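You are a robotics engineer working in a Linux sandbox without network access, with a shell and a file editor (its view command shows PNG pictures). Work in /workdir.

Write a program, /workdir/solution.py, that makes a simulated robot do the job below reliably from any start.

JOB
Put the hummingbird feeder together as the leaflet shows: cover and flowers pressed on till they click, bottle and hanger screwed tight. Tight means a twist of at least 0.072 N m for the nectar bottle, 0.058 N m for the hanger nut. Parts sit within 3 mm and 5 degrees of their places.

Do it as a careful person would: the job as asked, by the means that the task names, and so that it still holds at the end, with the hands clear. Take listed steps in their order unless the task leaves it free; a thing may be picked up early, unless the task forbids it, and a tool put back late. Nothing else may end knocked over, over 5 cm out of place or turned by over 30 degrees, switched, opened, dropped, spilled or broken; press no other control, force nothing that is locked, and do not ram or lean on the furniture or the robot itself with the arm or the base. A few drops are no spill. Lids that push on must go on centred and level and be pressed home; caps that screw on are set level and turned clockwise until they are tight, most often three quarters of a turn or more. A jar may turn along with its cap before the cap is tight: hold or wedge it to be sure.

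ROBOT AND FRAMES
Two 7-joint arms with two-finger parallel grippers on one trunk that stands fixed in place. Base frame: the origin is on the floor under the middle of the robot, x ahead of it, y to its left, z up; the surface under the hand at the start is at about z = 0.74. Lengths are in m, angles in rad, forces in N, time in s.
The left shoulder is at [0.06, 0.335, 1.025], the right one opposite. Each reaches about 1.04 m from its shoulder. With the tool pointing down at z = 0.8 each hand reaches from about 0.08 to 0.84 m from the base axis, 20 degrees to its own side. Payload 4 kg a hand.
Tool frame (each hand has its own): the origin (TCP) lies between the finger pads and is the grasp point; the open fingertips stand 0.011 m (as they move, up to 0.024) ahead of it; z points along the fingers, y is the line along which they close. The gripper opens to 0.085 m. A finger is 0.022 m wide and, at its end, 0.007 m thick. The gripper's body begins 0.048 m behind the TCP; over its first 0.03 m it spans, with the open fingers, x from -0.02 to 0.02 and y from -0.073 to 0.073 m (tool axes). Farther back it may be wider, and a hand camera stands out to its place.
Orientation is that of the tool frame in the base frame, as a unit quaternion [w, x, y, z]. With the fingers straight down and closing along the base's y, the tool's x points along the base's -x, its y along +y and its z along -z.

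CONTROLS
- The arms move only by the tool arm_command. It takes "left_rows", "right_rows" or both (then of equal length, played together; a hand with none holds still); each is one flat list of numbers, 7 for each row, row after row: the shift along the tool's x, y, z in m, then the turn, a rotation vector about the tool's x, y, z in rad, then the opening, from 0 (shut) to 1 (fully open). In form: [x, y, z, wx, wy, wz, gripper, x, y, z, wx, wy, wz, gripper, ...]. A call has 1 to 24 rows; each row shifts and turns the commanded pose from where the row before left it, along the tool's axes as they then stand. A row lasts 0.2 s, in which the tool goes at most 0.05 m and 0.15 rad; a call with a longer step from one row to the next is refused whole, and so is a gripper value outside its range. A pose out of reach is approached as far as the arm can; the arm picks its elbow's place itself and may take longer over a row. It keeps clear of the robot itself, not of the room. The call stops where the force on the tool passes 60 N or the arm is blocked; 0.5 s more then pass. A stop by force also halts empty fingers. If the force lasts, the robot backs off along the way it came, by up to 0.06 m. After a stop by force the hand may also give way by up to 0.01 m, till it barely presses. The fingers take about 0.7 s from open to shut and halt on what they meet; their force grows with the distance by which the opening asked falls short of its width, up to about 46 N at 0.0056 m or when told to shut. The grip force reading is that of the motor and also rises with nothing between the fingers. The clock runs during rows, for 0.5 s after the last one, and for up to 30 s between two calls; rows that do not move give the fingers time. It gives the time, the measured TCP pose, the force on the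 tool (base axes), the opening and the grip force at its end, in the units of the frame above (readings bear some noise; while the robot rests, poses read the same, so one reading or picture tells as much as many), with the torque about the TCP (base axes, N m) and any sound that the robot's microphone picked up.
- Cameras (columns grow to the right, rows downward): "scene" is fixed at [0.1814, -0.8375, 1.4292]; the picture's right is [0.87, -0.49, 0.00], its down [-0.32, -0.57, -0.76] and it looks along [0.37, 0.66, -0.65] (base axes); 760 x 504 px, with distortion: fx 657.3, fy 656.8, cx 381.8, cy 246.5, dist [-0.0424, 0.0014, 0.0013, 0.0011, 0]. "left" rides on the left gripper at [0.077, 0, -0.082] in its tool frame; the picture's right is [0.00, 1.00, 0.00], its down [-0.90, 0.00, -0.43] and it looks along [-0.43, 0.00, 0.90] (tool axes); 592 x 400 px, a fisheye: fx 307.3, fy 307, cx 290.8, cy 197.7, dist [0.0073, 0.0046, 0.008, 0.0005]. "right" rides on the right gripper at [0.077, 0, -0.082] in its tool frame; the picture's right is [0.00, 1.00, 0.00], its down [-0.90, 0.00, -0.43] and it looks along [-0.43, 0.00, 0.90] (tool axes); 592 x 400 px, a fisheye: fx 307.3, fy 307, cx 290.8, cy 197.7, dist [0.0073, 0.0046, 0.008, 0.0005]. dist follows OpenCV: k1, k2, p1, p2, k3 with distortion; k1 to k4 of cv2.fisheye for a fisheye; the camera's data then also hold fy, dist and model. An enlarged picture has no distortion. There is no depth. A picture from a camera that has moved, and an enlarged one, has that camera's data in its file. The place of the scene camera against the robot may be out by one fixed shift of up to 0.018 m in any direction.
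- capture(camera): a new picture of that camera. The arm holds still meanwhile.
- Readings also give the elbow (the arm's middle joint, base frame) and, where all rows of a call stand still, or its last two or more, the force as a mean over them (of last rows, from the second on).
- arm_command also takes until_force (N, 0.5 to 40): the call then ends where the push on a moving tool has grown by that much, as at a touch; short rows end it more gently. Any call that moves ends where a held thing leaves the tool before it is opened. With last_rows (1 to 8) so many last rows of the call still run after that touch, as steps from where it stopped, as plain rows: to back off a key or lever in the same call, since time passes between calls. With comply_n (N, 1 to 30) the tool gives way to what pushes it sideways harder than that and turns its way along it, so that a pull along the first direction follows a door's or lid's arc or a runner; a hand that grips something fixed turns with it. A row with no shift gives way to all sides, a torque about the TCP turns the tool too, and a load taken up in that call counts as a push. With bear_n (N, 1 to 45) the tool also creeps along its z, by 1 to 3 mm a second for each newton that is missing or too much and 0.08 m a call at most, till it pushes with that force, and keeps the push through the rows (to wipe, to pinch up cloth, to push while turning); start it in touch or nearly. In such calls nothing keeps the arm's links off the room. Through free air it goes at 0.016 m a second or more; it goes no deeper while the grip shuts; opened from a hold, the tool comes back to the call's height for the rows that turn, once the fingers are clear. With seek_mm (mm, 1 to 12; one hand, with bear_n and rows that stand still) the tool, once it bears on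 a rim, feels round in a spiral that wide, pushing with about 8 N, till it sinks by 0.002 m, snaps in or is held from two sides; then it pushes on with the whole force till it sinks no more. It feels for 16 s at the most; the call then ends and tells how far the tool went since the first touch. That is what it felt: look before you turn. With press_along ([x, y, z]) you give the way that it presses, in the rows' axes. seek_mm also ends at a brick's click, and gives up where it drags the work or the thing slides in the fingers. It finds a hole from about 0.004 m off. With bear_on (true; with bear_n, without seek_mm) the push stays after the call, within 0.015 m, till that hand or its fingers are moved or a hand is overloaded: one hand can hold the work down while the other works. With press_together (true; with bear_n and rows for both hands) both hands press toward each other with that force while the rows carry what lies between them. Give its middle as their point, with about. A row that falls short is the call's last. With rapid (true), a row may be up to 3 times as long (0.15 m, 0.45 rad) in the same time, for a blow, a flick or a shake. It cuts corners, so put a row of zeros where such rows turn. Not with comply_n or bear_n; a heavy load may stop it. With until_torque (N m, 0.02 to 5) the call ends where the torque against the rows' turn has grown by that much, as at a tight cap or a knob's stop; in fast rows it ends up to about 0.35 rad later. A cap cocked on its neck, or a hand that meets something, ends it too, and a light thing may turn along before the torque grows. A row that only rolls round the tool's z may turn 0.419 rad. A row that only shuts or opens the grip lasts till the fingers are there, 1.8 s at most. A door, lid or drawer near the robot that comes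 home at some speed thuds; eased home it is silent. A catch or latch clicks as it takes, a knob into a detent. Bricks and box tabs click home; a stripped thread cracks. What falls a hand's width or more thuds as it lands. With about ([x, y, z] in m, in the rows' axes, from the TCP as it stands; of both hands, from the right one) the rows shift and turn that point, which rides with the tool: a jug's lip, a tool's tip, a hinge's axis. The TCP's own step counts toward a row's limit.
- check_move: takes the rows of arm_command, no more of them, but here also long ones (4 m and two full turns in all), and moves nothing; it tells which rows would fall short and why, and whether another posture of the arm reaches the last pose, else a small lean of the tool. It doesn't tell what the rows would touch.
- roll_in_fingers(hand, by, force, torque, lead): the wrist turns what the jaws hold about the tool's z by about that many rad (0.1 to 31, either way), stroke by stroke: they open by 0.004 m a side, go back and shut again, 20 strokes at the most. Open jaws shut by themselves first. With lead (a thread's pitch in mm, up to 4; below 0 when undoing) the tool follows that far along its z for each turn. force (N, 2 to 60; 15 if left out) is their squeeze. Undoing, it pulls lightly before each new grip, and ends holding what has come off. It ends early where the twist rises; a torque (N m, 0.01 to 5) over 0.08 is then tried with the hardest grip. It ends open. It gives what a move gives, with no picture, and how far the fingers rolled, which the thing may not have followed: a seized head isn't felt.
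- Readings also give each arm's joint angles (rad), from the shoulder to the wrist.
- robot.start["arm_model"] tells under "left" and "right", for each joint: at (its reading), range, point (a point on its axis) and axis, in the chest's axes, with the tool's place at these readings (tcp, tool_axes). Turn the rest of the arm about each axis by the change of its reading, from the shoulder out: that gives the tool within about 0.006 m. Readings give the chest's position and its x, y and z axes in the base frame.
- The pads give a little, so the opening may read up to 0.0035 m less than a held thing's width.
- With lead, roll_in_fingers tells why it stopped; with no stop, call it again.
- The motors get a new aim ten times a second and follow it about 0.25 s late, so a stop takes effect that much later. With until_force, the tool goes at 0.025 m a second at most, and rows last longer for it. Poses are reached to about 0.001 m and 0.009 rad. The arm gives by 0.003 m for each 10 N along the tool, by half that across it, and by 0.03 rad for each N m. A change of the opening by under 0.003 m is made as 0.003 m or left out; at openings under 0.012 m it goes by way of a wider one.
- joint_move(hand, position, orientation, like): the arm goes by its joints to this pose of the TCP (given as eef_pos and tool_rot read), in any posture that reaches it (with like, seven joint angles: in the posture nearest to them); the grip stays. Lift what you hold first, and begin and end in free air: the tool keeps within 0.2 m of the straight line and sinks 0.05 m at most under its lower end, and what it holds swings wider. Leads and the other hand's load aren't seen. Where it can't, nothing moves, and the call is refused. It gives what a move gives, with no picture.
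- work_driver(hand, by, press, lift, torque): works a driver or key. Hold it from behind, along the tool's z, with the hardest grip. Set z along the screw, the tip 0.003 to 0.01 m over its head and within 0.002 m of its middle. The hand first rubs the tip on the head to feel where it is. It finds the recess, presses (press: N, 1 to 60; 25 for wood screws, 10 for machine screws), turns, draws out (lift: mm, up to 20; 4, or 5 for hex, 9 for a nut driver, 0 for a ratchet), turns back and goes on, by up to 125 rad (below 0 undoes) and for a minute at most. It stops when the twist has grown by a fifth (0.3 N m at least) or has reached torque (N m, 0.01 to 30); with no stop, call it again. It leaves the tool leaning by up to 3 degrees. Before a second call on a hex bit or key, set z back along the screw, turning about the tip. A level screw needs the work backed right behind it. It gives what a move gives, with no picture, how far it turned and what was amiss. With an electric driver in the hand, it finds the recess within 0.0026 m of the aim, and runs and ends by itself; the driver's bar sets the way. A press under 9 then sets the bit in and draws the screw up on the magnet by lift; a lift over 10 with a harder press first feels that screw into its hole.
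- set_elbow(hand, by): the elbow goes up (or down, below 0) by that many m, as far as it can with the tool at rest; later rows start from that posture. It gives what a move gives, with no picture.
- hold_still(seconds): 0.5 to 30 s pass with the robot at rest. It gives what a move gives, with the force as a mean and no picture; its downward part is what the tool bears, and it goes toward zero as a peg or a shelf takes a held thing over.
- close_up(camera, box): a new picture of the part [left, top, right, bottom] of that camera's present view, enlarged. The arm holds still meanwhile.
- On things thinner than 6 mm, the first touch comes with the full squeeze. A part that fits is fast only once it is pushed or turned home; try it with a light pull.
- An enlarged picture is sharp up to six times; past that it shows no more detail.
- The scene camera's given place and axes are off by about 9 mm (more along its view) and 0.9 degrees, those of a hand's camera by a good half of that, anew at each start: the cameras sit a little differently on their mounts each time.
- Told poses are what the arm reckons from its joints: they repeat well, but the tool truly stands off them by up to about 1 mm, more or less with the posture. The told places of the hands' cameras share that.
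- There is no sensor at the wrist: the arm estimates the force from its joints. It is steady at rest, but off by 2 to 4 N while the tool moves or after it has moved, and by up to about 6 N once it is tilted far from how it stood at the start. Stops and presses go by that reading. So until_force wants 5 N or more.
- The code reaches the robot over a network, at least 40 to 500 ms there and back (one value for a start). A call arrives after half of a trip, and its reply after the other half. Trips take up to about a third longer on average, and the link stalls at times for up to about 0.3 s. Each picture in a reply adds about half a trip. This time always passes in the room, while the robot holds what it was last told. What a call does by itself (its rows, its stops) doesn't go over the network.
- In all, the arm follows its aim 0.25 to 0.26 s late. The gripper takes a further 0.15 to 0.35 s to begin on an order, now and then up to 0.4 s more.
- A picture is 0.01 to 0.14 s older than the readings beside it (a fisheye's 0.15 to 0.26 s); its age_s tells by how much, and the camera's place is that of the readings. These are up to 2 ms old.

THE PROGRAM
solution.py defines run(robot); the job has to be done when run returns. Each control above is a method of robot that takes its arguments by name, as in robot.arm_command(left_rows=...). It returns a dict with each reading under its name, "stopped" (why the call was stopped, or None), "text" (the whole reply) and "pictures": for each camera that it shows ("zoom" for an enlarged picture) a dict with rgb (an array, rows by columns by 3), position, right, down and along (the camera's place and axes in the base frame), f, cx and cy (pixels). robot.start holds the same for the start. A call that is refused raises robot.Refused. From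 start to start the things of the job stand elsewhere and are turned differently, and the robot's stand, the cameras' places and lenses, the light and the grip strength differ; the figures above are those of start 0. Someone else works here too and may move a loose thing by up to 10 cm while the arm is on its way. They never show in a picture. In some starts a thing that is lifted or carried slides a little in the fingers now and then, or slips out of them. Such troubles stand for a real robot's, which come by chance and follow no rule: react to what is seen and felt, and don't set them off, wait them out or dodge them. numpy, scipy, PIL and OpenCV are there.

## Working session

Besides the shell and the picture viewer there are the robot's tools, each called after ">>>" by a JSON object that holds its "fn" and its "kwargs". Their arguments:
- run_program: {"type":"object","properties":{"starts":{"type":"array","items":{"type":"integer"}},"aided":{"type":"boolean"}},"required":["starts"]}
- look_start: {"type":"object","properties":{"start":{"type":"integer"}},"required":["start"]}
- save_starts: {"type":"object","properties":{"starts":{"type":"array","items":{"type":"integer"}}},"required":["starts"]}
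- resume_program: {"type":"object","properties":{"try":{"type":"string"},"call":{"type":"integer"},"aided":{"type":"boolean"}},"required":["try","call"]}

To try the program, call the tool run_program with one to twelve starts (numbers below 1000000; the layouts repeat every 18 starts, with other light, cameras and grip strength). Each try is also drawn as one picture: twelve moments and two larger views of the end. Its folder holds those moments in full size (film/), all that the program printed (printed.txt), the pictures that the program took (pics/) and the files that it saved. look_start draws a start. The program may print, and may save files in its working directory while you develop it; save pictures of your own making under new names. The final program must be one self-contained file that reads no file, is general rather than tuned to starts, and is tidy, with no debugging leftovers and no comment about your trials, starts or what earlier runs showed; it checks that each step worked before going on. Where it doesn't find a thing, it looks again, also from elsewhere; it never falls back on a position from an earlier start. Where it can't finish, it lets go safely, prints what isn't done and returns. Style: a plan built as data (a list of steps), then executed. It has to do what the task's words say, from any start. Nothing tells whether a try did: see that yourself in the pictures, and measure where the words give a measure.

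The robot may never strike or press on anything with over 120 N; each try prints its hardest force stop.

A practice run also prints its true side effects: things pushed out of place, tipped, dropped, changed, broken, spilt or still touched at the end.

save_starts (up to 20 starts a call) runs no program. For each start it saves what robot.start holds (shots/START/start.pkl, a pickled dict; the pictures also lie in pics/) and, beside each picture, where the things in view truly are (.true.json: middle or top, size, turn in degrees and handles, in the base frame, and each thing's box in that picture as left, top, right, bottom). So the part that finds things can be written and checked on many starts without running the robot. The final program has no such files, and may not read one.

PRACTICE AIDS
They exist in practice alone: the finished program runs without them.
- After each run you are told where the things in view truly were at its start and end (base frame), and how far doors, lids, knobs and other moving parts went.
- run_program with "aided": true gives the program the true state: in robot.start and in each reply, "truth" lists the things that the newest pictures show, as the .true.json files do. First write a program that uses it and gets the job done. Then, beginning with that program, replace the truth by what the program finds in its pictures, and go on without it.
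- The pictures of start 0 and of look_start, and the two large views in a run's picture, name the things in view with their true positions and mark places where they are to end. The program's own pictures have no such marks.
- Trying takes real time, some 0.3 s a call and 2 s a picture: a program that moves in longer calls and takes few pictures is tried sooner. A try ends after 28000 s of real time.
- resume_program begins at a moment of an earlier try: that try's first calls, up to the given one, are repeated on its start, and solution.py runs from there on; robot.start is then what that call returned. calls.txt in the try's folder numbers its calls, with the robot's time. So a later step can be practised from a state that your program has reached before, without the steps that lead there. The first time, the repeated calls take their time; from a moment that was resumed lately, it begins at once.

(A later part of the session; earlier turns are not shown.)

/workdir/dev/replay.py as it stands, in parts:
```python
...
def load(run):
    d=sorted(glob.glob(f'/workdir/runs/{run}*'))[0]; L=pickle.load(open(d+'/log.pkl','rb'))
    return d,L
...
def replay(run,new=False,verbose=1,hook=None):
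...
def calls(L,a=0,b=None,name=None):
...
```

```bash
cd /workdir; cat dev/src/c_arm.py
```

```text
# ----------------------------------------------------------------------------------- arms

FULL_OPENING = 0.085
UPPER_ARM, FOREARM, WRIST = 0.42, 0.314, 0.3095
HOME_JOINTS = [-0.75, 0.22, -0.68, 1.72, 0.14, 1.25, 1.61]


class Link:
    """The line to the robot. It keeps the newest readings and counts the clicks heard."""

    def __init__(self, robot):
        self.robot, self.readings = robot, robot.start
        self.clicks, self.at_rest = 0, True

    def call(self, control, **arguments):
        try:
            reply = getattr(self.robot, control)(**arguments)
        except self.robot.Refused as refusal:
            raise Setback(f"{control} was refused: {refusal}") from None
        if "left_eef_pos" in reply:
            self.readings, self.at_rest = reply, control == "hold_still"
        heard = str(reply.get("heard"))
        self.clicks += heard.count("snap") + heard.count("click") - heard.count("pop")
        return reply

    def picture(self, control, **arguments):
        """A picture is older than its pose, so the arms have to come to rest before it."""
        if not self.at_rest:
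            self.call("hold_still", seconds=0.7)
        pictures = self.call(control, **arguments)["pictures"]
        return pictures.get("zoom") or pictures[arguments["camera"]]


class Arm:
    """One arm with its gripper, its camera and the load that it holds (in its tool frame)."""

    def __init__(self, link, name):
        self.link, self.name = link, name
        self.side = 1 if name == "left" else -1
        self.shoulder = np.array([0.06, 0.335 * self.side, 1.025])
        self.home = pose((0.38, 0.46 * self.side, 1.06), downward(self.side * 90 * DEG))
        self.eye = Eye(link.readings["pictures"][name])
        self.aim, self.opening = self.tool, FULL_OPENING
        self.load = self.grip = None

    def reading(self, name):
        return np.array(self.link.readings[f"{self.name}_{name}"])

    @property
    def tool(self):
        axes = Rotation.from_quat(np.roll(self.reading("tool_rot"), -1)).as_matrix()
        return pose(self.reading("eef_pos"), axes)

    @property
    def width(self):
        return float(self.reading("gripper_width"))

    @property
    def held(self):
        """The load in the base frame."""
        return self.load.at(self.tool @ self.load.place)

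    def points(self, opening=None):
        """Points on the hand and its load, in the tool frame."""
        hand = hand_points(opening or self.width)
        return np.vstack([hand, self.load.points()[::3]]) if self.load else hand

    def posture(self, tool):
        """A pose's lean from the vertical, its yaw, and that yaw from the wrist's mid-range."""
        ahead = ahead_of(tool)
        wrist = backed(tool, WRIST)[:3, 3] - self.shoulder
        middle = np.arctan2(wrist[1], wrist[0]) + self.side * 163 * DEG
        twist = wrap(np.arctan2(ahead[1], ahead[0]) - middle)
        return swing(-UP, tool[:3, 2]), middle + twist, twist

    def serves(self, spot, reach=0.655):
        """Whether the hand can work upright over a spot on the table."""
        return norm((spot - self.shoulder)[:2]) < reach and -self.side * spot[1] < 0.16

    def winding(self):
        """The whole turn, if any, by which the wrist is wound past what its pose tells."""
        by_joint = -self.side * self.reading("joint angles")[6] - self.posture(self.aim)[2]
        return by_joint - wrap(by_joint)

    def strain(self, tool):
        """0 for an easy pose, 1 at the end of the arm's range; the elbow is taken to be up."""
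        wrist = backed(tool, WRIST)[:3, 3] - self.shoulder
        reach = norm(wrist)
        along = (reach ** 2 + UPPER_ARM ** 2 - FOREARM ** 2) / (2 * reach)
        upward = UP - wrist * wrist[2] / reach ** 2
        elbow = (along * wrist / reach
                 + np.sqrt(max(0, UPPER_ARM ** 2 - along ** 2)) * upward / norm(upward))
        return max(ramp(reach, 0.67, 0.728), ramp(reach, 0.32, 0.26),
                   ramp(angle(wrist - elbow, tool[:3, 2]), 100 * DEG, 117 * DEG),
                   ramp(abs(self.posture(tool)[2]), 115 * DEG, 168 * DEG),
                   ramp(-self.side * tool[1, 3], 0.08, 0.25))

    def rows(self, poses, pace, turn_pace):
        rows, here = [], self.aim
        for target in poses:
            distance, bend = difference(here, target)
            count = max(1, int(np.ceil(max(distance / pace, bend / turn_pace))))
            step = (target[:3, 3] - here[:3, 3]) / count
            vector = turn_vector(here[:3, :3].T @ target[:3, :3]) / count
            for _ in range(count):
                rows.append([*(step @ here[:3, :3]), *vector, self.opening / FULL_OPENING])
                here = pose(here[:3, 3] + step, here[:3, :3] @ turn(vector))
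        return rows

    def send(self, control, rows, **options):
        options[f"{self.name}_rows"] = np.ravel(rows).tolist()
        return self.link.call(control, **options)

    def can_reach(self, path, beyond=()):
        rows = self.rows([*path[::-1 - len(path) // 14][::-1], *beyond], np.inf, np.inf)
        return "every row is in reach" in self.send("check_move", rows)["text"]

    def move(self, *poses, pace=0.048, **options):
        """Goes through the poses in straight lines. Tells whether it ended at a touch."""
        for _ in range(2):
            rows, stop = self.rows(poses, pace, 0.145), None
            while rows and not stop:
                stop, rows = self.send("arm_command", rows[:24], **options)["stopped"], rows[24:]
            distance, bend = difference(self.tool, poses[-1])
            self.aim, poses = self.tool, poses[-1:]
            if stop and "left the tool" in stop:
                self.load = None
                raise Setback("the part slipped out of the fingers")
            if stop and not ("seek_mm" in options or "as much as was asked" in stop):
                raise Setback(stop)
            if stop or "bear_n" in options:
                return bool(stop)
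            if distance < 1.5 * MM and bend < 1 * DEG:
                self.aim = between(self.tool, poses[-1], 0.5)
            if distance < 6 * MM and bend < 4 * DEG:
                return False
            if distance > 0.02:
                break
        raise Setback(f"the {self.name} arm fell short")

    def centre(self, point):
        """Corrects the last move till the load, or else the TCP, is right over a point."""
        for _ in range(2):
            error = (point - (self.held.position if self.load else self.tool[:3, 3])) * [1, 1, 0]
            if norm(error) > 0.3 * MM:
                self.move(shifted(self.aim, error))

    def press(self, force, rows=8, **options):
        """Bears straight down with that force."""
        along = (-UP @ self.aim[:3, :3]).tolist()
        self.move(*[self.aim] * rows, bear_n=force, press_along=along, **options)

    def set_opening(self, opening):
        self.opening = opening
        self.move(self.aim)

    def close(self, grip, kind):
        self.set_opening(grip.shut * MM)
        if abs(self.width / MM - grip.width) > min(grip.play, 0.7 * grip.width):
            raise Setback(f"the fingers missed the {kind}")

    def swing_home(self):
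        """Goes home by the joints, which also brings the arm into its usual posture."""
        quaternion = np.roll(Rotation.from_matrix(self.home[:3, :3]).as_quat(), 1)
        self.link.call("joint_move", hand=self.name, position=self.home[:3, 3].tolist(),
                       orientation=quaternion.tolist(), like=HOME_JOINTS)
        self.aim = self.tool

    def twist(self):
        """The torque that ebbs away while the hand rests: it has turned at least that hard."""
        first = self.reading("wrist_torque")[2]
        self.link.call("hold_still", seconds=3)
        self.link.call("hold_still", seconds=0.5)
        return first - self.reading("wrist_torque")[2]

    def capture(self):
        return View(self.link.picture("capture", camera=self.name), self.eye, self.width)

    def zoom(self, points, margin):
        """An enlarged picture of these points and a margin round them."""
        camera = self.tool @ CAMERA @ self.eye.mount
        pixels = project(self.eye.lens, camera, points)
        low, high = pixels.min(axis=0), pixels.max(axis=0)
        scale = self.eye.lens["f"] / norm(points.mean(axis=0) - camera[:3, 3])
        half = np.maximum((high - low) / 2 + margin * scale, 50)
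        box = np.clip([(low + high) / 2 - half, (low + high) / 2 + half], 0,
                      self.eye.lens["rgb"].shape[1::-1])
        if np.any(box[1] - box[0] < 30):
            raise Setback("the part is out of the camera's view")
        picture = self.link.picture("close_up", camera=self.name, box=box.astype(int).ravel().tolist())
        return View(picture, self.eye, self.width)


# ----------------------------------------------------------------------------- free space

def nearby(columns, points, margin):
    """The columns that come within a margin of the points' bounding box."""
    low, high = points.min(axis=0) - margin, points.max(axis=0) + margin
    outside = np.maximum(low[:2] - columns[:, :2], columns[:, :2] - high[:2]).max(axis=1)
    return columns[(outside < columns[:, 2]) & (columns[:, 3] > low[2])]


def gaps(points, columns):
    """How far each point is beside each column, and how far over it."""
    beside = np.hypot(points[:, :1] - columns[:, 0], points[:, 1:2] - columns[:, 1])
    return beside - columns[:, 2], points[:, 2:] - columns[:, 3]


def clearance(points, columns, enough=0.04):
    beside, over = gaps(points, nearby(columns, points, enough))
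    return np.min(np.maximum(beside, over), initial=enough)


def lift_needed(points, columns):
    beside, over = gaps(points, nearby(columns, points, 0.018))
    return max(0.0, 0.018 - np.min(over[beside < 0.012], initial=points[:, 2].min() - TABLE))


def lifted_path(arm, corners, points, columns):
    """Poses through the corners (position, lean, yaw), raised over what stands in the way.

    They come with a cost for strain, for length and for carrying a load high or over things.
    """
    states = [corners[0]]
    for first, last in zip(corners, corners[1:]):
        change = last - first
        rows = max(norm(change[:3]) / 0.04, (norm(change[3:6]) + abs(change[6])) / 0.14)
        states += list(np.linspace(first, last, 2 * int(rows) + 3)[1:])
    poses = [pose(state[:3], turn(state[3:6]) @ downward(state[6])) for state in states]
    lifts = np.array([lift_needed(apply(tool, points), columns) for tool in poses])
    levels = np.array([tool[2, 3] for tool in poses])
    needed = maximum_filter1d(np.where(lifts > 0, levels + lifts, 0), 5)
    heights = np.maximum(levels, needed)
    heights = np.minimum(np.maximum.accumulate(heights),
                         np.maximum.accumulate(heights[::-1])[::-1])
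    path = [shifted(tool, rise * UP) for tool, rise in zip(poses, heights - levels)][::2]
    cost = max(map(arm.strain, path)) + len(path) / 100
    if not arm.load:
        return path, cost + 4 * (heights - levels).max()
    middles = np.array([apply(tool, arm.load.middle()) for tool in poses])
    under = np.where(gaps(middles, columns)[0] < 0.01, columns[:, 3] - TABLE, 0)
    return path, cost + 2 * under.max(axis=1, initial=0).sum() + 0.3 * (heights - levels.min()).sum()


def routes(arm, goal, columns, opening=None, detours=()):
    """Paths that take the hand and its load to the goal without touching anything, best first."""
    start, end = (np.hstack([tool[:3, 3], *arm.posture(tool)[:2]]) for tool in (arm.aim, goal))
    start[6] += arm.winding()
    points = arm.points(opening and max(opening, arm.width))
    inward = np.array([0.42, 0.15 * arm.side, max(start[2], end[2])])
    ways = [[start, end]] + [[start, np.hstack([spot, start[3:]]), np.hstack([spot, end[3:]]), end]
                             for spot in (start[:3], end[:3], inward)]
    for spot in detours:
        before, after = norm(spot[:2] - start[:2]), norm(end[:2] - spot[:2])
        corner = (start * after + end * before) / (before + after)
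        ways.append([start, np.hstack([spot[:2], min(start[2], end[2]), corner[3:]]), end])
    easy, others = max(arm.strain(arm.aim), arm.strain(goal)) + (0.2 if arm.load else 0.6), []
    for corners in ways:
        path, cost = lifted_path(arm, corners, points, columns)
        if path[0][2, 3] > start[2] + MM:
            path.insert(0, path[0])
        if path[-1][2, 3] > end[2] + MM:
            path += [path[-1], goal]
        if cost < easy:
            yield path
        else:
            others.append((-cost, path))
    yield from (path for _, path in best_first(others))
```

```bash
cd /workdir; cat dev/src/d_bench.py
```

```text
# ------------------------------------------------------------------------------ the bench

YAWS = np.arange(24) * 15 * DEG

# Places from which the left hand surveys the table, as x, y, yaw and tilt; the right hand
# takes their mirror images. The first shows the far side with the leaflet, the second the near
# side; the others serve when a part is still missing.
LOOK_OUTS = [(0.64, 0.27, 5, 18), (0.46, 0.30, 5, 0), (0.50, 0.16, 75, 0), (0.60, 0.36, 150, 0),
             (0.42, 0.10, 170, 0), (0.68, 0.12, 10, 15)]

# Views that calibrate a camera: the wrist's yaw, distance, slant and the aim beside the target.
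CALIBRATION_VIEWS = [(-120, 0.32, 40, 0), (-90, 0.2, 25, 0.1), (-40, 0.18, 20, -0.09),
                     (40, 0.34, 3, 0), (80, 0.18, 25, 0.09), (120, 0.2, 28, -0.09)]

# A way to do something: the arm travels to the stage and goes on through the poses.
Option = namedtuple("Option", "cost arm stage poses detail", defaults=[(), None])


def vantage(point, yaw, distance, slant):
    """The tool pose whose camera sees the point from that far and that slant from above."""
    axes = downward(yaw, max(0.0, slant - 28 * DEG))
    camera = point + distance * (np.cos(slant) * UP - np.sin(slant) * heading(yaw))
    return pose(camera - axes @ CAMERA[:3, 3], axes)


def holding(load, yaw, foot, up=None):
    """The tool pose that stands the load upright (or with its direction up) at that point."""
    axes = downward(yaw)
    axes = turn(swing(axes @ (load.axis if up is None else up), UP)) @ axes
    return pose(foot - axes @ load.position, axes)


def stroke(tool, axis, count):
    """Poses along a clockwise half turn about the vertical through a point."""
    return [turned_about(axis, -by * UP) @ tool for by in np.linspace(0, np.pi, count)]


def gripping(point, axes, grip, past):
    """The tool pose whose closed fingertips stand so many mm past a point."""
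    return backed(pose(point, axes), fingertip(grip.width * MM) - past * MM)


def grasps(part, grip, tight):
    """The tool poses for a grip on a part, with their costs; in a tight spot shallow ones too."""
    sideways = grip.floor is None
    if sideways:
        slants = range(60, 121, 6) if part.kind == "bottle" else range(78, 121, 6)
    elif is_tumbled(part):
        slants = range(-180, 180, 9)
    else:
        slants = range(-24, 25, 6)
    spins = {"nut": (90, 270) if sideways else (0, 180),
             "ring": [30 + 60 * k + d for k in range(6) for d in (-12, 0, 12)]}
    for spin, slant in itertools.product(spins.get(part.kind, range(0, 360, 15)), slants):
        frame = part.place @ pose(axes=turn(spin * DEG * UP))
        axes = frame[:3, :3] @ turn([0, slant * DEG, 0]) @ downward(0)
        tilt, askew = angle(axes[:, 2], -UP), abs(slant - 90 * sideways) * DEG
        if tilt > 56 * DEG or abs(axes[2, 1]) > 0.3:
            continue
        past = grip.past
        if not sideways and askew < 25 * DEG:
            past = min(past, (grip.height - grip.floor - 11 * np.sin(askew)) / np.cos(askew))
        for rim, short in itertools.product({grip.rim, -grip.rim}, (0, 2, 4) if tight else (0,)):
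            point = apply(frame, np.array([0, rim, grip.height]) * MM)
            tool = gripping(point, axes, grip, past - short)
            cost = 2 * askew + 0.5 * tilt + 2 * abs(axes[2, 1]) + 0.2 * short
            yield cost, tool
            if sideways:
                yield cost + 1.5, tool @ pose(axes=turn(np.pi * UP))


def rough_grasps(part):
    """Tool poses that take a part across any of its sides, with their costs and its width (mm)."""
    points, middle = part.points(), part.middle()
    for yaw, tilt in itertools.product(YAWS, np.arange(-45, 46, 15) * DEG):
        axes = downward(yaw, tilt)
        level = max(part.bottom + (2 + 11 * np.sin(abs(tilt))) * MM, middle[2] - 0.012)
        tips = middle + axes[:, 2] * (level - middle[2]) / axes[2, 2]
        local = (points - tips) @ axes
        across = local[(abs(local[:, 0]) < 11 * MM) & (local[:, 2] < 0), 1]
        if len(across) > 2:
            tips, width = tips + axes[:, 1] * (across.max() + across.min()) / 2, np.ptp(across)
            yield (abs(tilt) + angle(part.axis, -axes[:, 2]),
                   backed(pose(tips, axes), fingertip(width)), width / MM)


def ways_to_hold(part, anyhow):
    """Grips on a part, the proper ones first, with the opening, poses and room for each."""
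    grip = grip_for(part)
    yield grip, grip.opening, grasps(part, grip, False), 0.008
    yield grip, (grip.opening + grip.width + 2) / 2, grasps(part, grip, True), 0.004
    rough = list(rough_grasps(part)) if anyhow else []
    for width in range(10, 80, 5):
        tools = [(cost, tool) for cost, tool, across in rough if width - 5 < across <= width]
        yield Grip(width - 2.5, width + 8, play=np.inf), width + 8, tools, 0.004


class Bench:
    """The things on the table as last seen, and the two arms that handle them."""

    def __init__(self, robot):
        self.link = Link(robot)
        self.arms = [Arm(self.link, name) for name in ("left", "right")]
        self.things, self.charts = [], []
        self.area = np.zeros((0, 1, 2), np.float32)

    def other(self, arm):
        return self.arms[arm is self.arms[0]]

    def all_of(self, kind):
        return [body for body in self.things if body.kind == kind]

    def missing(self, wanted):
        return wanted - Counter(body.kind for body in self.things)

    def inside(self, spot):
        """How far a spot lies inside the area over which things have been seen to stand."""
        return cv2.pointPolygonTest(self.area, tuple(map(float, spot[:2])), True)

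    def replace(self, old, new):
        self.things[self.things.index(old)] = new
        return new

    def columns(self, arm=None, without=()):
        """What stands in the way of an arm."""
        bodies = [body for body in self.things if body not in without]
        if arm and self.other(arm).load:
            bodies.append(Body("hand", self.other(arm).tool, hand_shape(self.other(arm).width)))
        return np.vstack([np.zeros((0, 4))] + [body.columns() for body in bodies])

    # Getting about

    def travel(self, arm, goal):
        for path in routes(arm, goal, self.columns(arm)):
            if arm.can_reach(path):
                return arm.move(*path)
        raise NoWay(f"the {arm.name} arm finds no way")

    def detours(self, arm):
        """Spots over the table by which a load can be taken round the feeder."""
        if not arm.load or arm.grip.rim:
            return []
        around = [feeder.position + (0.115 + arm.load.radius) * heading(yaw)
                  for feeder in self.all_of("basin") for yaw in YAWS[::2]]
        return [spot for spot in around if self.inside(spot) > 0]

    def park(self, arm):
        """Takes an arm home. Where no straight way is open, it swings there from high up."""
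        if difference(arm.tool, arm.home)[0] > 0.02:
            try:
                self.travel(arm, arm.home)
            except NoWay:
                arm.move(shifted(arm.aim, max(0, 1.12 - arm.aim[2, 3]) * UP))
                arm.swing_home()

    def approach(self, options, points, without=(), room=0.008, opening=None):
        """Takes the best option that leaves the points room and is in reach, up to its stage."""
        obstacles = {arm: self.columns(arm, without) for arm in self.arms}
        ranked = []
        for option in options:
            arm, poses = option.arm, [option.stage, *option.poses]
            strain = max(map(arm.strain, poses))
            if strain >= 1:
                continue
            clouds = [apply(tool, points) for tool in poses]
            gap = min(clearance(cloud, obstacles[arm]) for cloud in clouds)
            if gap > room / 8 and min(cloud[:, 2].min() for cloud in clouds) > TABLE - MM / 2:
                effort = (0.3 * difference(arm.aim, option.stage)[0]
                          + 0.06 * abs(arm.posture(arm.aim)[1] - arm.posture(option.stage)[1]))
                ranked.append((option.cost + strain + 2 * ramp(gap, room, 0) + effort, option))
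        refused = {arm: [] for arm in self.arms}
        for _, option in sorted(ranked, key=lambda entry: entry[0]):
            arm, stage = option.arm, option.stage
            if len(refused[arm]) > 12 or any(difference(stage, tool)[1] < 12 * DEG
                                             for tool in refused[arm]):
                continue
            if not self.other(arm).load:
                self.park(self.other(arm))
            path = next(routes(arm, stage, self.columns(arm), opening, self.detours(arm)))
            if arm.can_reach(path, option.poses):
                arm.opening = opening or arm.opening
                arm.move(*path)
                return option
            refused[arm].append(stage)
        raise NoWay("no free way within reach")

    # Looking

    def survey(self, wanted):
        """Finds the wanted things anew. Gives each with the picture that it was found in."""
        sightings, self.charts = {}, []
        for number, (x, y, yaw, tilt) in enumerate(LOOK_OUTS):
            for arm in self.arms:
                if number < 2 or self.missing(wanted):
                    if number >= 2:
                        self.park(self.other(arm))
                    arm.opening = FULL_OPENING
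                    self.travel(arm, pose((x, y * arm.side, 1.06),
                                          downward(yaw * arm.side * DEG, tilt * DEG)))
                    chart = TableMap(arm.capture())
                    self.charts.append(chart)
                    if number < 2:
                        arm.eye.wood = chart.wood()
                    if number == 0:
                        self.things += chart.leaflet()
                    sightings.update(self.scan(arm, chart, wanted))
        standing = self.columns()[:, None, :2].astype(np.float32)
        if len(standing):
            self.area = cv2.convexHull(np.vstack([self.area, standing]))
        return sightings

    def scan(self, arm, chart, wanted):
        """Looks closely at each patch of colour that no known thing accounts for."""
        cut = cv2.dilate(chart.hidden.astype(np.uint8), np.ones((3, 3))) > 0
        for colour in dict.fromkeys(COLOURS.values()):
            tried = chart.hidden | chart.covered(self.all_of("leaflet"), 4)
            while True:
                kinds = [kind for kind in self.missing(wanted) if COLOURS[kind] == colour]
                known = [body for body in self.things if body.kind != "leaflet"
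                         and (colour, body.kind) != ("white", "flower")]
                patches = chart.patches(colour, tried | chart.covered(known, 3))
                if not (kinds and patches):
                    break
                found = None if (patches[0] & cut).any() else self.examine(arm, patches[0], kinds)
                if found:
                    self.things.append(found[0])
                    yield found
                else:
                    tried = tried | patches[0]

    def examine(self, arm, patch, kinds):
        """Which of these parts makes a patch of colour, and the picture that shows it."""
        spot = GRID[patch].mean(axis=0)
        size = norm(GRID[patch] - spot, axis=1).max()
        if size > 3 * max(Body(kind, np.eye(4)).radius for kind in kinds):
            return None
        view = arm.zoom(GRID[patch], 0.1 if "bottle" in kinds and size < 0.06 else 0.03)
        guesses = [guess for kind in kinds for guess in resting(kind, spot)]
        body = best_match(candidates(view, guesses, max(0.03, 0.6 * size)))
        if body is None or is_tumbled(body) or self.has_twin(body) or any(
                norm((body.middle() - other.position)[:2]) < 0.6 * other.radius
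                for other in self.all_of("basin") + self.all_of("holder")):
            return None
        return body, view

    def has_twin(self, body):
        return any(norm(body.middle() - twin.middle()) < 0.015 for twin in self.all_of(body.kind))

    def showing(self, colour):
        """What the known things show of a colour."""
        shown = [body.only(lambda p: p.colour in (colour, "glass") or p.tag == "leaflet")
                 for body in self.things]
        return [body for body in shown if body.pieces]

    def leads(self, kind):
        """Spots where the survey saw a part's colour on or among other things, likeliest first."""
        colour, seen = COLOURS[kind], []
        for chart in self.charts:
            for patch in chart.patches(colour, chart.hidden | chart.covered(self.showing(colour), 3)):
                spot = GRID[patch].mean(axis=0)
                size = norm(GRID[patch] - spot, axis=1).max()
                if size < 4 * Body(kind, np.eye(4)).radius and self.inside(spot) > -0.12:
                    seen.append((patch.sum(), spot))
        leads = []
        for _, spot in best_first((sum(area for area, other in seen if norm(other - spot) < 0.03), spot)
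                                  for _, spot in seen):
            if all(norm(spot - other) > 0.05 for other in leads):
                leads.append(spot)
        return leads[:3]

    def look_from(self, point, distances, slants, arms, cost=lambda yaw: 0):
        """Takes a camera to where it sees a point from such a distance and slant."""
        options = [Option(cost(yaw) + rank / 10, arm, vantage(point, yaw, distance, slant * DEG))
                   for rank, (distance, slant) in enumerate(itertools.product(distances, slants))
                   for yaw in YAWS for arm in arms]
        return self.approach(options, hand_points(FULL_OPENING), (), 0.04, FULL_OPENING).arm

    def search(self, kind, spot, reach, hints=()):
        """Looks from two sides for a part that may lie any way, also on other things."""
        margin = reach + Body(kind, np.eye(4)).size
        spot, distances = spot + 0.01 * UP, (0.2 + margin, 0.28 + margin)
        arm = self.look_from(spot, distances, (22, 12, 32), self.arms)
        views, first = [arm.zoom(spot[None], margin)], ahead_of(arm.tool)
        self.look_from(spot, distances, (22, 12, 32), [arm],
                       lambda yaw: 2 * max(-0.5, heading(yaw) @ first))
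        views.append(arm.zoom(spot[None], margin))
        body = recognise_astray(views, kind, spot, reach, self.showing(COLOURS[kind]), hints)
        if body and not self.has_twin(body):
            self.things.append(body)
            return body
        return None

    def calibrate(self, arm):
        """Finds how the camera sits on its mount from pictures of a large part from all round."""
        large = [body for body in self.things if body.kind in ("basin", "ring", "cover")]
        if not large:
            raise Setback("none of the large parts is to be seen")
        target = min(large, key=lambda body: norm((body.position - arm.shoulder)[:2])
                     - 0.08 * (body.kind == "basin"))
        level = pose([*target.position[:2], TABLE],
                     turn(swing(target.axis, UP)) @ target.place[:3, :3])
        target, views = self.replace(target, target.at(level)), []
        _, yaw, off_middle = arm.posture(pose(target.position, downward(0)))
        for twist, distance, slant, beside in CALIBRATION_VIEWS:
            options = []
            for turned, more, steeper, share in itertools.product((-20, 0, 20), (0, 0.06),
                                                                  (-15, 0, 15), (1, 0.5, 0)):
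                way = yaw - off_middle + (twist + turned) * arm.side * DEG
                point = target.middle() + share * beside * heading(way + np.pi / 2)
                cost = abs(turned) / 40 + more * 4 + abs(steeper) / 20 + 2 * (1 - share)
                options.append(Option(cost, arm, vantage(point, way, distance + more,
                                                         (slant + steeper) * DEG)))
            self.approach(options, arm.points(), room=0.04)
            views.append(arm.zoom(target.points(), 0.015))
        match = align(views, target, (8, 8, 0.3, 0.1, 0.1, 5 if target.kind in PERIODS else 0.01),
                      reaches=(12, 5, 2.5, 1.2, 0.8), mount_slack=(5, 5, 5, 0.6, 0.6, 0.6))
        if not trusted(match, 0.7):
            arm.eye.mount = np.eye(4)
            raise Setback(f"the {arm.name} camera's pictures do not agree")
        arm.eye.calibrated = True
        self.replace(target, match.body)

    def locate(self, arm, part):
        """Measures a part from just over it."""
        view, matches = arm.zoom(part.points(), 0.02), []
        if part.bottom < TABLE + 3 * MM and not is_tumbled(part):
            matches = candidates(view, resting(part.kind, part.middle(COLOURS[part.kind])), 0.02)
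        if not any(trusted(match, 0.8) for match in matches):
            matches.append(follow(view, part, (4, 4, 4, 3, 3, 4), pose(part.middle(), downward(0))))
        seen = best_match(matches, 0.45)
        if seen is None:
            raise Setback(f"the {part.kind} is no longer where it was")
        return self.replace(part, seen)

    # Handling

    def reach_for(self, part, arms, to_screw, anyhow):
        """Takes one of the arms, which come with a cost each, to just before a grip on the part."""
        for grip, opening, tools, room in ways_to_hold(part, anyhow):
            options = [Option(cost + arms[arm], arm, backed(tool, 0.06),
                              [backed(tool, 0.025), *stroke(tool, part.position, 1 + 4 * to_screw)],
                              grip) for cost, tool in tools for arm in arms]
            with suppress(NoWay):
                return self.approach(options, hand_points(opening * MM, grip.width * MM), [part],
                                     room, opening * MM)
        raise NoWay(f"no hand can get at the {part.kind}")

    def pick(self, part, preferred=(), to_screw=False, anyhow=False):
        """Closes a free hand on the part; with anyhow, by any free side if it is hemmed in."""
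        if is_tumbled(part):
            self.things.remove(part)
            part = self.search(part.kind, part.middle(), 0.025, [part])
            if part is None:
                raise Setback("a flower that has fallen over is not to be made out")
        arms = {arm: 0 if arm in preferred else 1 for arm in self.arms if not arm.load}
        arm = self.reach_for(part, arms, to_screw, anyhow).arm
        part = self.locate(arm, part)
        choice = self.reach_for(part, {arm: 0}, to_screw, anyhow)
        grip, grasp = choice.detail, choice.poses[1]
        arm.move(grasp, until_force=10)
        if difference(arm.tool, grasp)[0] > 2.5 * MM:
            raise Setback(f"the fingers met something on their way to the {part.kind}")
        arm.close(grip, part.kind)
        self.things.remove(part)
        arm.load, arm.grip = part.at(inv(arm.tool) @ part.place), grip
        if grip.shut:
            arm.load = arm.load.squashed((arm.width + 0.5 * MM) / (2 * part.radius))
        return arm

    def draw_out(self, arm):
        """Slides the load out from under anything that overhangs it."""
        points, columns = arm.held.points() + 3 * MM * UP, self.columns(arm)
        if clearance(points, columns[columns[:, 3] > points[:, 2].max()]) < 1.5 * MM:
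            shift = max(map(heading, YAWS), key=lambda way: clearance(points + 0.02 * way, columns))
            if clearance(points + 0.02 * shift, columns) > 1.5 * MM:
                raised = shifted(arm.aim, 3 * MM * UP)
                arm.move(raised, shifted(raised, 0.02 * shift), pace=0.005)

    def release(self, arm, distance=0.05):
        """Opens the fingers and draws them back. Gives the part as it was held last."""
        part, arm.load = Body(arm.load.kind, arm.held.place), None
        arm.set_opening(arm.grip.opening * MM)
        arm.move(backed(arm.aim, distance))
        return part

    def open_spots(self, without=()):
        """Spots well inside the area that the things span, with the room round each."""
        cells = GRID[::5, ::5].reshape(-1, 3) * [1, 1, 0] + TABLE * UP
        columns = self.columns(without=without)
        return [(cell, gaps(cell[None], columns)[0].min()) for cell in cells
                if self.inside(cell) > 0.045]

    def free_places(self, part, takers):
        """Places near a part where it can lie free and one of these arms gets at it."""
        here, size = part.middle(), part.size
        scored = []
        for cell, room in self.open_spots():
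            if room > size + 0.012 and any(arm.serves(cell, 0.68) for arm in takers):
                room = min([room] + [norm(cell - basin.position) - SITE_RADIUS
                                     for basin in self.all_of("basin")])
                scored.append((-norm(cell - here) - 3 * max(0, size + 0.05 - room), cell))
        return [cell for _, cell in best_first(scored)[:160:8]]

    def put_down(self, arm, places):
        """Sets the load on the table, as nearly upright as the hand can."""
        load, points = arm.load, arm.points(arm.grip.opening * MM)
        slant = angle(load.axis, -UP)
        tilt = min(RESTS.get(load.kind, (0,)),
                   key=lambda rest: rest + 999 * (abs(slant - rest * DEG) > 55 * DEG)) * DEG
        up = turn(swing(load.axis, -UP) * tilt / max(slant, 1e-9)) @ load.axis
        options = []
        for (rank, place), yaw in itertools.product(enumerate(places), YAWS):
            tool = holding(load, yaw, place, up)
            set_down = load.at(tool @ load.place)
            lowest = min(set_down.bottom, apply(tool, points)[:, 2].min())
            tool = shifted(tool, [*(place - set_down.middle())[:2], TABLE - lowest])
            options.append(Option(rank / 20, arm, shifted(tool, 0.025 * UP),
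                                  [tool, backed(tool, 0.05)]))
        self.approach(options, points, room=0.02)
        return self.lower(arm)

    def lower(self, arm):
        """Lowers the load straight down and lets go of it where it touches."""
        arm.move(shifted(arm.aim, (TABLE - 8 * MM - arm.held.bottom) * UP), until_force=5, pace=0.004)
        self.things.append(self.release(arm))
        return self.things[-1]

    def hand_over(self, giver, feeder):
        """Holds the load upright over free table for the other hand to take from above."""
        taker, load = self.other(giver), giver.load
        top = TOP_GRIPS[load.kind].height * MM + 0.08
        options = []
        for x, y, height in itertools.product(np.arange(0.38, 0.64, 0.06), np.arange(-0.2, 0.3, 0.1),
                                              (0.87, 0.92, 1.0)):
            foot = np.array([x, y * giver.side, height - giver.grip.height * MM])
            waiting = pose(foot + top * UP, downward(taker.side * 163 * DEG))
            if norm((foot - feeder.position)[:2]) > 0.17 and taker.strain(waiting) < 0.7:
                tools = [holding(load, yaw, foot) for yaw in YAWS]
                options += [Option(6 * height + taker.strain(waiting), giver, tool,
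                                   [backed(tool, 0.1)]) for tool in tools
                            if angle(tool[:3, 2] * [1, 1, 0], heading(-giver.side * 60 * DEG)) < 32 * DEG]
        self.approach(options, giver.points(FULL_OPENING), room=0.04)
        standing = list(self.things)
        try:
            self.things.append(giver.held)
            self.pick(self.things[-1])
        finally:
            self.things = standing
        self.release(giver, 0.1)
        self.park(giver)
        return taker


def is_tumbled(part):
    """Whether it is a flower that has fallen over: one picture does not tell how it lies."""
    return part.kind == "flower" and part.tilt > 10 * DEG


def grip_for(part):
    lying = part.tilt > 45 * DEG and part.kind in SIDE_GRIPS
    return (SIDE_GRIPS if lying else TOP_GRIPS)[part.kind]
```

```bash
cd /workdir; cat dev/replay.py; cat dev/wrap.py; cat dev/strokes.py; cat dev/state.py; cat /tmp/c.py; ls runs | tail -20
```

```text
"""usage: exec this; then rp=Replay(run_dir); the run's own code is loaded unless new=True"""
import sys,pickle,time,json,glob,copy
import numpy as np, cv2
np.set_printoptions(precision=4, suppress=True, linewidth=160)
class End(BaseException): pass
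def load(run):
    d=sorted(glob.glob(f'/workdir/runs/{run}*'))[0]; L=pickle.load(open(d+'/log.pkl','rb'))
    return d,L
def unpack(r):
    q=dict(r); q['pictures']={c:{k:(cv2.imdecode(v,1) if k=='rgb' and v.ndim<3 else v) for k,v in p.items()} for c,p in r.get('pictures',{}).items()}; return q
class Replay:
    class Refused(Exception): pass
    def __init__(s,L,loose=False): s.L=L; s.i=0; s.start=L[0][2]; s.last=s.start; s.loose=loose
    def __getattr__(s,name):
        def f(**kw):
            if s.i+1>=len(s.L): raise End('log ends')
            n,k,r=s.L[s.i+1]
            if n!=name:
                raise End(f'diverged at {s.i+1}: {name} vs {n}')
            s.i+=1
            if isinstance(r,str): raise s.Refused(r)
            s.last=unpack(r); return s.last
        return f
def code(d,new=False):
    src=open('/workdir/dev/clean.py' if new else d+'/solution.py').read().split('# DEV WRAPPER')[0]
    G={}; exec(compile(src,'/workdir/dev/clean.py' if new else d+'/solution.py','exec'),G); return G
KIND={'feeder basin':'basin','perch ring':'ring','bottle seal':'seal','rain guard':'guard','ant moat':'moat','basin cover':'cover','feeder flower':'flower','hanger nut':'nut','nectar bottle':'bottle','flower holder':'holder','leaflet':'leaflet'}
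CZ={'basin':14,'ring':7.3,'seal':4,'guard':17,'moat':9.8,'cover':15.8,'flower':11.2,'nut':19.7,'bottle':82,'holder':9}
def sheet(ims,cols=4,size=340,out='/tmp/m.png'):
    L=[]
    for im in ims:
        c=np.zeros((592,592,3),np.uint8); c[:im.shape[0],:im.shape[1]]=im[:592,:592]; L.append(cv2.resize(c,(size,size),interpolation=cv2.INTER_AREA)[...,::-1])
    L+=[L[0]*0]*(-len(L)%cols)
    cv2.imwrite(out,np.vstack([np.hstack(L[i:i+cols]) for i in range(0,len(L),cols)]))
def overlay(G,view,body,tags=None,im=None):
    im=view.picture['rgb'].copy() if im is None else im
    try: pts,n,c=G["outline"](view,body,tags)[:3]
    except Exception: return im
    if len(pts):
        px=view.project(pts); off,seen=G['find_edges'](view,px,n,c,3)
        for p,s in zip(px,seen): cv2.circle(im,tuple(np.round(p*16).astype(int)),20,(0,255,255) if s else (255,0,255),-1,cv2.LINE_AA,shift=4)
    return im
def replay(run,new=False,verbose=1,hook=None):
    d,L=load(run); G=code(d,new); rp=Replay(L); ims={}; ev=[]
    al=G['align']
    def align(views,body,slack,pivot=None,tags=None,*a,**k):
        m=al(views,body,slack,pivot,tags,*a,**k); b=m.body; who=sys._getframe(1).f_code.co_name
        k_=1
        while who in('settle','candidates','follow','recognise_astray','<listcomp>'): k_+=1; who=sys._getframe(k_).f_code.co_name
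        n=getattr(views[-1],'n',rp.i); err=None; tt=''
        T=[t for t in (L[n][2].get('truth') or []) if KIND.get(t['name'])==b.kind]
        c=G['apply'](b.place,np.array([0,0,CZ.get(b.kind,0)/1000]))
        if T:
            t=min(T,key=lambda t:np.linalg.norm(t['centre']-c)); err=(c-t['centre'])*1000; tt=f"err {np.round(err,1)} tilt {t['tilt']}"
        mv=(b.position-body.position)*1000
        if who=='measure' and tags is None: mv=mv@views[0].tool[:3,:3]
        line=f"{n} {who} {b.kind} {np.round(b.position,3)} tilt {np.degrees(b.tilt):.1f} moved {np.round(mv,1)} fit {m.found*1000:.0f}/{m.missed*1000:.0f} {tt}"
        ev.append(dict(n=n,who=who,kind=b.kind,err=err,m=m,line=line,views=views,tags=tags,body=body,slack=slack,pivot=pivot))
        if verbose>1 or verbose and who in('measure','locate','inspect','calibrate','find_feeder'): print(line)
        return m
    G['align']=align
    vi=G['View'].__init__
    def init(s,*a,**k): vi(s,*a,**k); s.n=rp.i
    G['View'].__init__=init
    G['print']=lambda *a:print(f'>>> [{rp.i}]',*a)
    if hook: hook(G,rp)
    try: G['run'](rp)
    except End as e: print(e)
    return G,L,ev
def show(G,L,ev,ns,cols=4,size=380):
    ims=[]
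    for n in ns:
        p=list(unpack(L[n][2])['pictures'].values())[0]; im=p['rgb'].copy()
        for e in ev:
            for v in e['views']:
                if v.n==n:
                    sc=v.screens; 
                    if e['tags'] is None: v.screens=sc[:1]
                    overlay(G,v,e['m'].body,e['tags'],im); v.screens=sc
        cv2.putText(im,str(n),(8,30),0,1,(255,255,255),2); ims.append(im)
    sheet(ims,cols,size)
def calls(L,a=0,b=None,name=None):
    for i,(n,k,r) in list(enumerate(L))[a:b]:
        if isinstance(r,str): print(i,n,'REFUSED',r[:150]); continue
        if n=='hold_still' and k['seconds']==0.7 or n=='check_move' and 'every' in r['text']: continue
        h='left' if 'left_rows' in k or k.get('hand')=='left' or k.get('camera')=='left' else 'right'
        o=' '.join(f'{x[:7]}={y}' for x,y in k.items() if 'rows' not in x and x not in('press_along','position','orientation','like','box','about','hand'))
        if h+'_eef_pos' in r:
            st=(r['stopped'] or ''); st='touch' if 'as much as' in st else st.split('):')[-1][:60]
            print(i,n[:4] if n!='arm_command' else '',h[0],len(k.get(h+'_rows',[]))//7,o,*np.round(np.array(r[h+'_eef_pos'])*1000,1),'F',*np.round(r[h+'_contact_force']).astype(int),'w',round(r[h+'_gripper_width']*1000,1),st,r.get('heard',''))
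        else: print(i,n,h[0],r['text'][:110] if n=='check_move' else '',*([(t['centre'],t['tilt']) for t in r.get('truth') or [] if KIND.get(t['name'])==name] if name else []))
if __name__=='__main__':
    G,L,ev=replay(sys.argv[1],verbose=int(sys.argv[2]) if len(sys.argv)>2 else 1)


# DEV WRAPPER
import pickle as _pk, traceback as _tb
_run=run
class _Rec:
    def __init__(s,robot):
        s.r=robot; s.Refused=robot.Refused; s.start=robot.start
        s.log=[('start',{},robot.start)]; s.n=0
    def __getattr__(s,name):
        def f(**kw):
            try: r=getattr(s.r,name)(**kw)
            except s.Refused as e:
                s.log.append((name,kw,str(e))); raise
            s.n+=1
            q=dict(r); q['pictures']={c:{k:(cv2.imencode('.png',v)[1] if k=='rgb' else v) for k,v in p.items()} for c,p in r.get('pictures',{}).items()}
            s.log.append((name,kw,q)); return r
        return f
def run(robot):
    rec=_Rec(robot)
    try: _run(rec)
    except Exception: print(_tb.format_exc()[-900:])
    print('calls',rec.n,'time',[r['time_s'] for n,k,r in rec.log if isinstance(r,dict) and 'time_s' in r][-1])
    _pk.dump(rec.log,open('log.pkl','wb'))
exec(open('/workdir/dev/replay.py').read().split("if __name__")[0])
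for run in sys.argv[1:]:
    d,L=load(run); out=[]
    for i,(n,k,r) in enumerate(L):
        if n=='hold_still' and k['seconds']==3:
            q=L[i-1]; h='left' if 'left_rows' in q[1] else 'right'; p=np.array(q[2][h+'_eef_pos'])*1e3; b=L[i-2][2].get(h+'_eef_pos') or p/1e3
            if not out or abs(p[2]-z)>20: out.append(f"\n {run} {h[0]} {p[0]:.0f},{p[1]:.0f}:"); p0=p
            z=p[2]; out.append(f"{q[1]['bear_n']}N z{p[2]-p0[2]:.1f} t{q[2][h+'_wrist_torque'][2]-L[i+1][2][h+'_wrist_torque'][2]:.2f} d{np.hypot(*(p-p0)[:2]):.0f}|")
    print(*out,end=''); del L
"""python dev/state.py RUN STEPS_LEFT -> /tmp/state.py, prints the call to resume from"""
exec(open('/workdir/dev/replay.py').read().split("if __name__")[0])
import base64,zlib
run,left=sys.argv[1],int(sys.argv[2])
def hook(G,rp):
    J=G['Job']
    def wrapm(name):
        f=getattr(J,name)
        def g(self,step):
            if len(self.steps)<=left:
                b=self.bench
                S=dict(left=left,area=b.area,things=[(t.kind,t.place,None if t.pieces is G['SHAPES'].get(t.kind) else [tuple(p) for p in t.pieces]) for t in b.things],
                       eyes={a.name:({k:v for k,v in a.eye.lens.items() if k!='rgb'},a.eye.lens['rgb'].shape,a.eye.mount,a.eye.wood) for a in b.arms})
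                pickle.dump(S,open('/tmp/state.pkl','wb'))
                blob=base64.b64encode(zlib.compress(pickle.dumps(S))).decode()
                open('/tmp/state.py','w').write('''
import base64 as _b,zlib as _z,pickle as _p
_S=_p.loads(_z.decompress(_b.b64decode("%s")))
_ji=Job.__init__
def _init(self,robot):
    robot.start=dict(robot.start); robot.start['pictures']={n:dict(e[0],rgb=np.zeros(e[1],np.uint8)) for n,e in _S['eyes'].items()}
    _ji(self,robot); b=self.bench; self.steps=self.steps[-_S['left']:]; b.area=_S['area']
    b.things=[Body(k,p,q and [Piece(*x) for x in q]) for k,p,q in _S['things']]
    for a in b.arms: a.eye.mount,a.eye.wood,a.eye.calibrated=*_S['eyes'][a.name][2:],True; a.opening=a.width
Job.__init__=_init
'''%blob)
                i=rp.i
                while 'left_eef_pos' not in rp_L[i][2]: i-=1
                raise End(f'resume at call {i} (now {rp.i})')
            return f(self,step)
        setattr(J,name,g)
    global rp_L; rp_L=rp.L
    for n in ('site','rest','snap','tamp','screw'): wrapm(n)
replay(run,verbose=0,hook=hook)
exec(open('/workdir/dev/replay.py').read().split("if __name__")[0])
G=code('',True); globals().update({k:v for k,v in G.items() if k[0]!='_' and k not in('load','code','calls','show')})
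def items(kind,whos):
    for f in sorted(glob.glob('/tmp/h/*.pkl')):
        for d in pickle.load(open(f,'rb')):
            if d['kind']==kind and d['who'] in whos:
                p=dict(d['picture']); p['rgb']=cv2.imdecode(p['rgb'],1)
                eye=Eye(p); eye.mount=d['mount']; eye.wood=d['wood']; eye.calibrated=True
                yield d,View(p,eye,d['width']),Body(kind,d['place'],d['pieces'] and [Piece(*q) for q in d['pieces']])
def err(d,b):
    T=[t for t in d['truth'] or [] if KIND.get(t['name'])==b.kind]; c=apply(b.place,np.array([0,0,CZ[b.kind]/1000]))
    return np.round((c-min(T,key=lambda t:norm(t['centre']-c))['centre'])*1e3,1) if T else None
034_start9
035_start11
035_start12
035_start13
035_start7
035_start8
036_start14
036_start15
036_start16
036_start17
036_start7
037_start15
038_start15
038_start16
039_start108
039_start109
039_start110
039_start111
039_start112
039_start113
```

```bash
cd /workdir; cat runs/039_start112/printed.txt | tail -30; python - <<'E'
exec(open('/workdir/dev/replay.py').read().split("if __name__")[0])
d,L=load('039_start112')
idx=[i for i,(n,k,r) in enumerate(L) if k.get('seek_mm')]
print(idx,len(L))
calls(L,idx[0]-22,idx[0]+16)
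E
python dev/strokes.py 039_start108 039_start109 039_start110 039_start111 039_start112 039_start113
```

```text
seal: the seal is not seen in the fingers as it was taken
nut: the nut does not go in
nut: the fingers missed the nut
nut: the feeder is no longer where it was
nut: the fingers missed the nut
nut: the fingers met something on their way to the nut
nut: the fingers missed the nut
nut: the fingers missed the nut
nut: no nut is to be seen
Not done: nut
calls 2190 time 2540.2
[852] 2191
831  r 2  385.8 -0.1 970.3 F -3 0 -1 w 38.3  
832  r 2 until_f=10 382.7 -1.6 911.0 F -3 0 0 w 38.3  
833  r 1  382.8 -1.1 911.2 F -4 1 0 w 4.9  
834  l 1  381.0 16.0 870.8 F -1 -2 2 w 34.8  
835  l 3  380.2 116.6 870.8 F -1 -3 1 w 34.8  
837  l 13  378.9 459.3 1060.9 F 1 0 0 w 34.8  
839  r 24  522.1 -95.9 1005.0 F -2 3 -2 w 4.9  
840  r 1  549.8 -114.9 1012.3 F -2 1 -2 w 4.9  
842 close_up r 
843  r 3  541.9 -97.9 992.2 F -3 1 -2 w 4.9  
844  r 4 until_f=6 542.2 -97.5 985.8 F -4 2 1 w 4.9 touch 
845  r 2  549.7 -114.9 1011.9 F -2 1 -3 w 4.9  
847 close_up r 
848  r 2  543.9 -102.4 991.0 F -3 1 -1 w 4.9  
849  r 1  543.5 -101.1 991.1 F -2 0 -2 w 4.9  
850  r 1  542.8 -102.5 990.8 F -3 0 -1 w 4.9  
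851  r 4 until_f=6 542.9 -102.5 989.4 F -1 2 0 w 4.9 touch 
852  r 8 bear_n=12 seek_mm=4 546.8 -101.6 984.9 F -1 1 6 w 4.9  
853  r 2  549.8 -114.2 1008.3 F -3 2 -5 w 4.9  
854  l 1  379.5 459.2 1060.2 F 0 1 0 w 46.7  
856  r 11  576.0 -184.2 980.6 F -2 -1 1 w 4.9  the force on the tool passed its limit at 68 N (the reading pop
857  r 24 until_f=5 576.1 -184.0 980.7 F -1 -1 -1 w 4.9 touch 
858  r 1  576.3 -183.9 979.5 F -3 0 0 w 38.1  
859  r 2  575.7 -185.3 1030.4 F -3 -1 -1 w 38.1  
861  r 10  379.4 -459.9 1059.9 F -4 1 0 w 38.1  
862 join l 0  379.7 459.6 1059.8 F 1 0 0 w 46.7  
863 join r 0  379.7 -459.4 1059.6 F -1 1 -2 w 38.1  
865  r 13  542.2 -34.0 1053.8 F -4 1 -1 w 85.3  
867 close_up r 

 039_start108 r 564,-89: 10N z0.0 t0.02 d0| 10N z-2.0 t0.01 d2| 10N z-4.8 t-0.01 d2| 10N z-5.4 t0.02 d1| 10N z-5.9 t0.13 d1| 12N z-6.2 t0.18 d2| 
 039_start108 r 563,-87: 10N z0.0 t0.00 d0| 10N z-2.1 t-0.01 d1| 10N z-2.5 t0.01 d1| 10N z-3.0 t0.00 d4| 10N z-3.2 t0.00 d1| 10N z-3.6 t0.01 d5| 10N z-4.3 t0.11 d3| 12N z-4.8 t0.13 d3|
 039_start109 r 634,-59: 10N z0.0 t0.02 d0| 10N z-3.5 t-0.01 d9| 10N z-6.4 t-0.01 d12| 10N z-8.6 t0.03 d10| 10N z-8.3 t0.16 d12| 12N z-8.6 t0.15 d10| 
 039_start109 r 637,-66: 10N z0.0 t0.00 d0| 10N z-0.3 t0.06 d3| 12N z-1.3 t-0.03 d1| 12N z-1.7 t-0.03 d1| 12N z-2.9 t0.02 d1| 12N z-3.7 t0.08 d1| 14N z-4.6 t0.19 d1|
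 039_start110 r 547,-4: 10N z0.0 t0.02 d0| 10N z-2.3 t-0.01 d1| 10N z-4.4 t0.00 d2| 10N z-6.5 t0.00 d2| 10N z-6.7 t0.14 d2| 12N z-6.1 t0.15 d1| 
 039_start110 r 551,-4: 10N z0.0 t0.01 d0| 10N z-1.5 t0.00 d2| 10N z-2.1 t0.00 d1| 10N z-3.0 t0.01 d1| 10N z-3.1 t-0.02 d2| 10N z-3.8 t0.03 d1| 10N z-4.4 t0.12 d0| 12N z-5.0 t0.15 d1|
 039_start111 r 553,77: 10N z0.0 t-0.01 d0| 10N z-2.5 t0.02 d1| 10N z-4.8 t0.01 d1| 10N z-6.3 t0.14 d2| 12N z-6.1 t0.17 d2| 
 039_start111 r 553,77: 10N z0.0 t-0.01 d0| 10N z-1.0 t0.00 d0| 10N z-2.1 t-0.01 d2| 10N z-3.1 t-0.01 d0| 10N z-3.5 t-0.03 d1| 10N z-4.2 t0.00 d1| 10N z-4.9 t0.12 d1| 12N z-5.8 t0.15 d1|
 039_start112 l 540,-95: 10N z0.0 t0.00 d0| 10N z-1.9 t0.00 d1| 10N z-4.1 t-0.01 d2| 10N z-6.0 t0.01 d1| 10N z-6.8 t0.08 d3| 12N z-6.2 t0.13 d2| 14N z-6.5 t0.11 d2|
 039_start113 r 460,-7: 10N z0.0 t0.01 d0| 10N z-2.4 t0.01 d1| 10N z-4.0 t-0.01 d1| 10N z-7.3 t-0.01 d2| 10N z-6.0 t0.19 d4| 12N z-7.3 t0.16 d2| 
 039_start113 r 462,-8: 10N z0.0 t-0.01 d0| 10N z-1.5 t-0.01 d2| 10N z-2.5 t-0.02 d1| 10N z-3.2 t0.01 d3| 10N z-4.5 t-0.01 d3| 10N z-4.9 t0.00 d2| 10N z-5.6 t0.10 d2| 12N z-6.0 t0.15 d2|
```

```bash
cd /workdir; cat > /tmp/t.py <<'E'
exec(open('/workdir/dev/replay.py').read().split("if __name__")[0])
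for run in sys.argv[1:]:
    d,L=load(run); z=0; groups=[]
    for i,(n,k,r) in enumerate(L):
        if n=='hold_still' and k['seconds']==3:
            q=L[i-1]; h='left' if 'left_rows' in q[1] else 'right'; p=np.array(q[2][h+'_eef_pos'])*1e3
            if not groups or abs(p[2]-z)>20: groups.append([])
            z=p[2]; groups[-1].append((i,h,p))
    for g in groups:
        i,h,p=g[0]; s=''
        for j in range(i-14,i-1):
            n,k,r=L[j]
            if k.get('until_force')==6 or k.get('seek_mm'):
                s+=f" {'seek' if k.get('seek_mm') else 'touch'} {r[h+'_eef_pos'][2]*1e3-g[-1][2][2]:.1f} F{r[h+'_contact_force'][2]:.0f}"
        print(run,'bottle' if p[2]<940 else 'nut   ',s,'first',round(p[2]-g[-1][2][2],1),'final z',round(g[-1][2][2],1),'n',len(g))
    del L
E
python /tmp/t.py 035_start7 035_start8 035_start11 035_start12 035_start13 036_start7 036_start14 036_start17 038_start15 038_start16 039_start108 039_start109 039_start110 039_start111 039_start113
```

```text
035_start8 bottle  touch 8.3 F2 first 6.1 final z 918.1 n 6
035_start8 nut     touch 5.2 F-0 first 4.4 final z 979.2 n 7
035_start11 bottle  touch 21.3 F1 first 19.3 final z 917.2 n 5
035_start11 nut     touch 4.7 F1 first 4.0 final z 978.5 n 7
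035_start12 bottle  touch 7.7 F1 first 5.9 final z 918.5 n 5
035_start12 nut     touch 4.3 F2 first 3.5 final z 980.3 n 8
035_start13 bottle  touch 8.5 F1 first 6.5 final z 917.5 n 5
035_start13 nut     touch 4.1 F2 first 3.4 final z 979.4 n 7
036_start7 bottle  touch 8.5 F3 first 6.2 final z 918.7 n 6
036_start7 nut     touch 4.3 F2 first 3.2 final z 978.6 n 8
036_start14 bottle  touch 8.1 F0 first 6.4 final z 916.7 n 6
036_start14 nut     touch 6.5 F-0 first 5.5 final z 977.0 n 8
036_start17 bottle  touch 7.4 F1 first 5.3 final z 918.8 n 6
036_start17 nut     touch 3.9 F1 first 3.2 final z 977.1 n 8
038_start15 bottle  touch 7.9 F-0 first 6.0 final z 919.1 n 6
038_start15 nut     touch 6.3 F-0 first 5.3 final z 977.3 n 8
038_start16 bottle  touch 8.8 F0 first 6.6 final z 918.6 n 6
038_start16 nut     touch 5.9 F-1 first 4.7 final z 979.3 n 8
039_start108 bottle  touch 8.2 F1 first 6.2 final z 918.2 n 6
039_start108 nut     touch 5.6 F1 first 4.8 final z 977.8 n 8
039_start109 bottle  touch 10.3 F2 first 8.6 final z 918.7 n 6
039_start109 nut     touch 5.6 F-1 first 4.6 final z 979.5 n 7
039_start110 bottle  touch 8.2 F2 first 6.1 final z 917.7 n 6
039_start110 nut     touch 5.6 F-0 first 5.0 final z 977.7 n 8
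039_start111 bottle  touch 8.3 F1 first 6.1 final z 916.9 n 5
039_start111 nut     touch 6.9 F2 first 5.8 final z 977.1 n 8
039_start113 bottle  touch 9.4 F-0 first 7.3 final z 916.0 n 6
039_start113 nut     touch 7.0 F-1 first 6.0 final z 978.6 n 8
```

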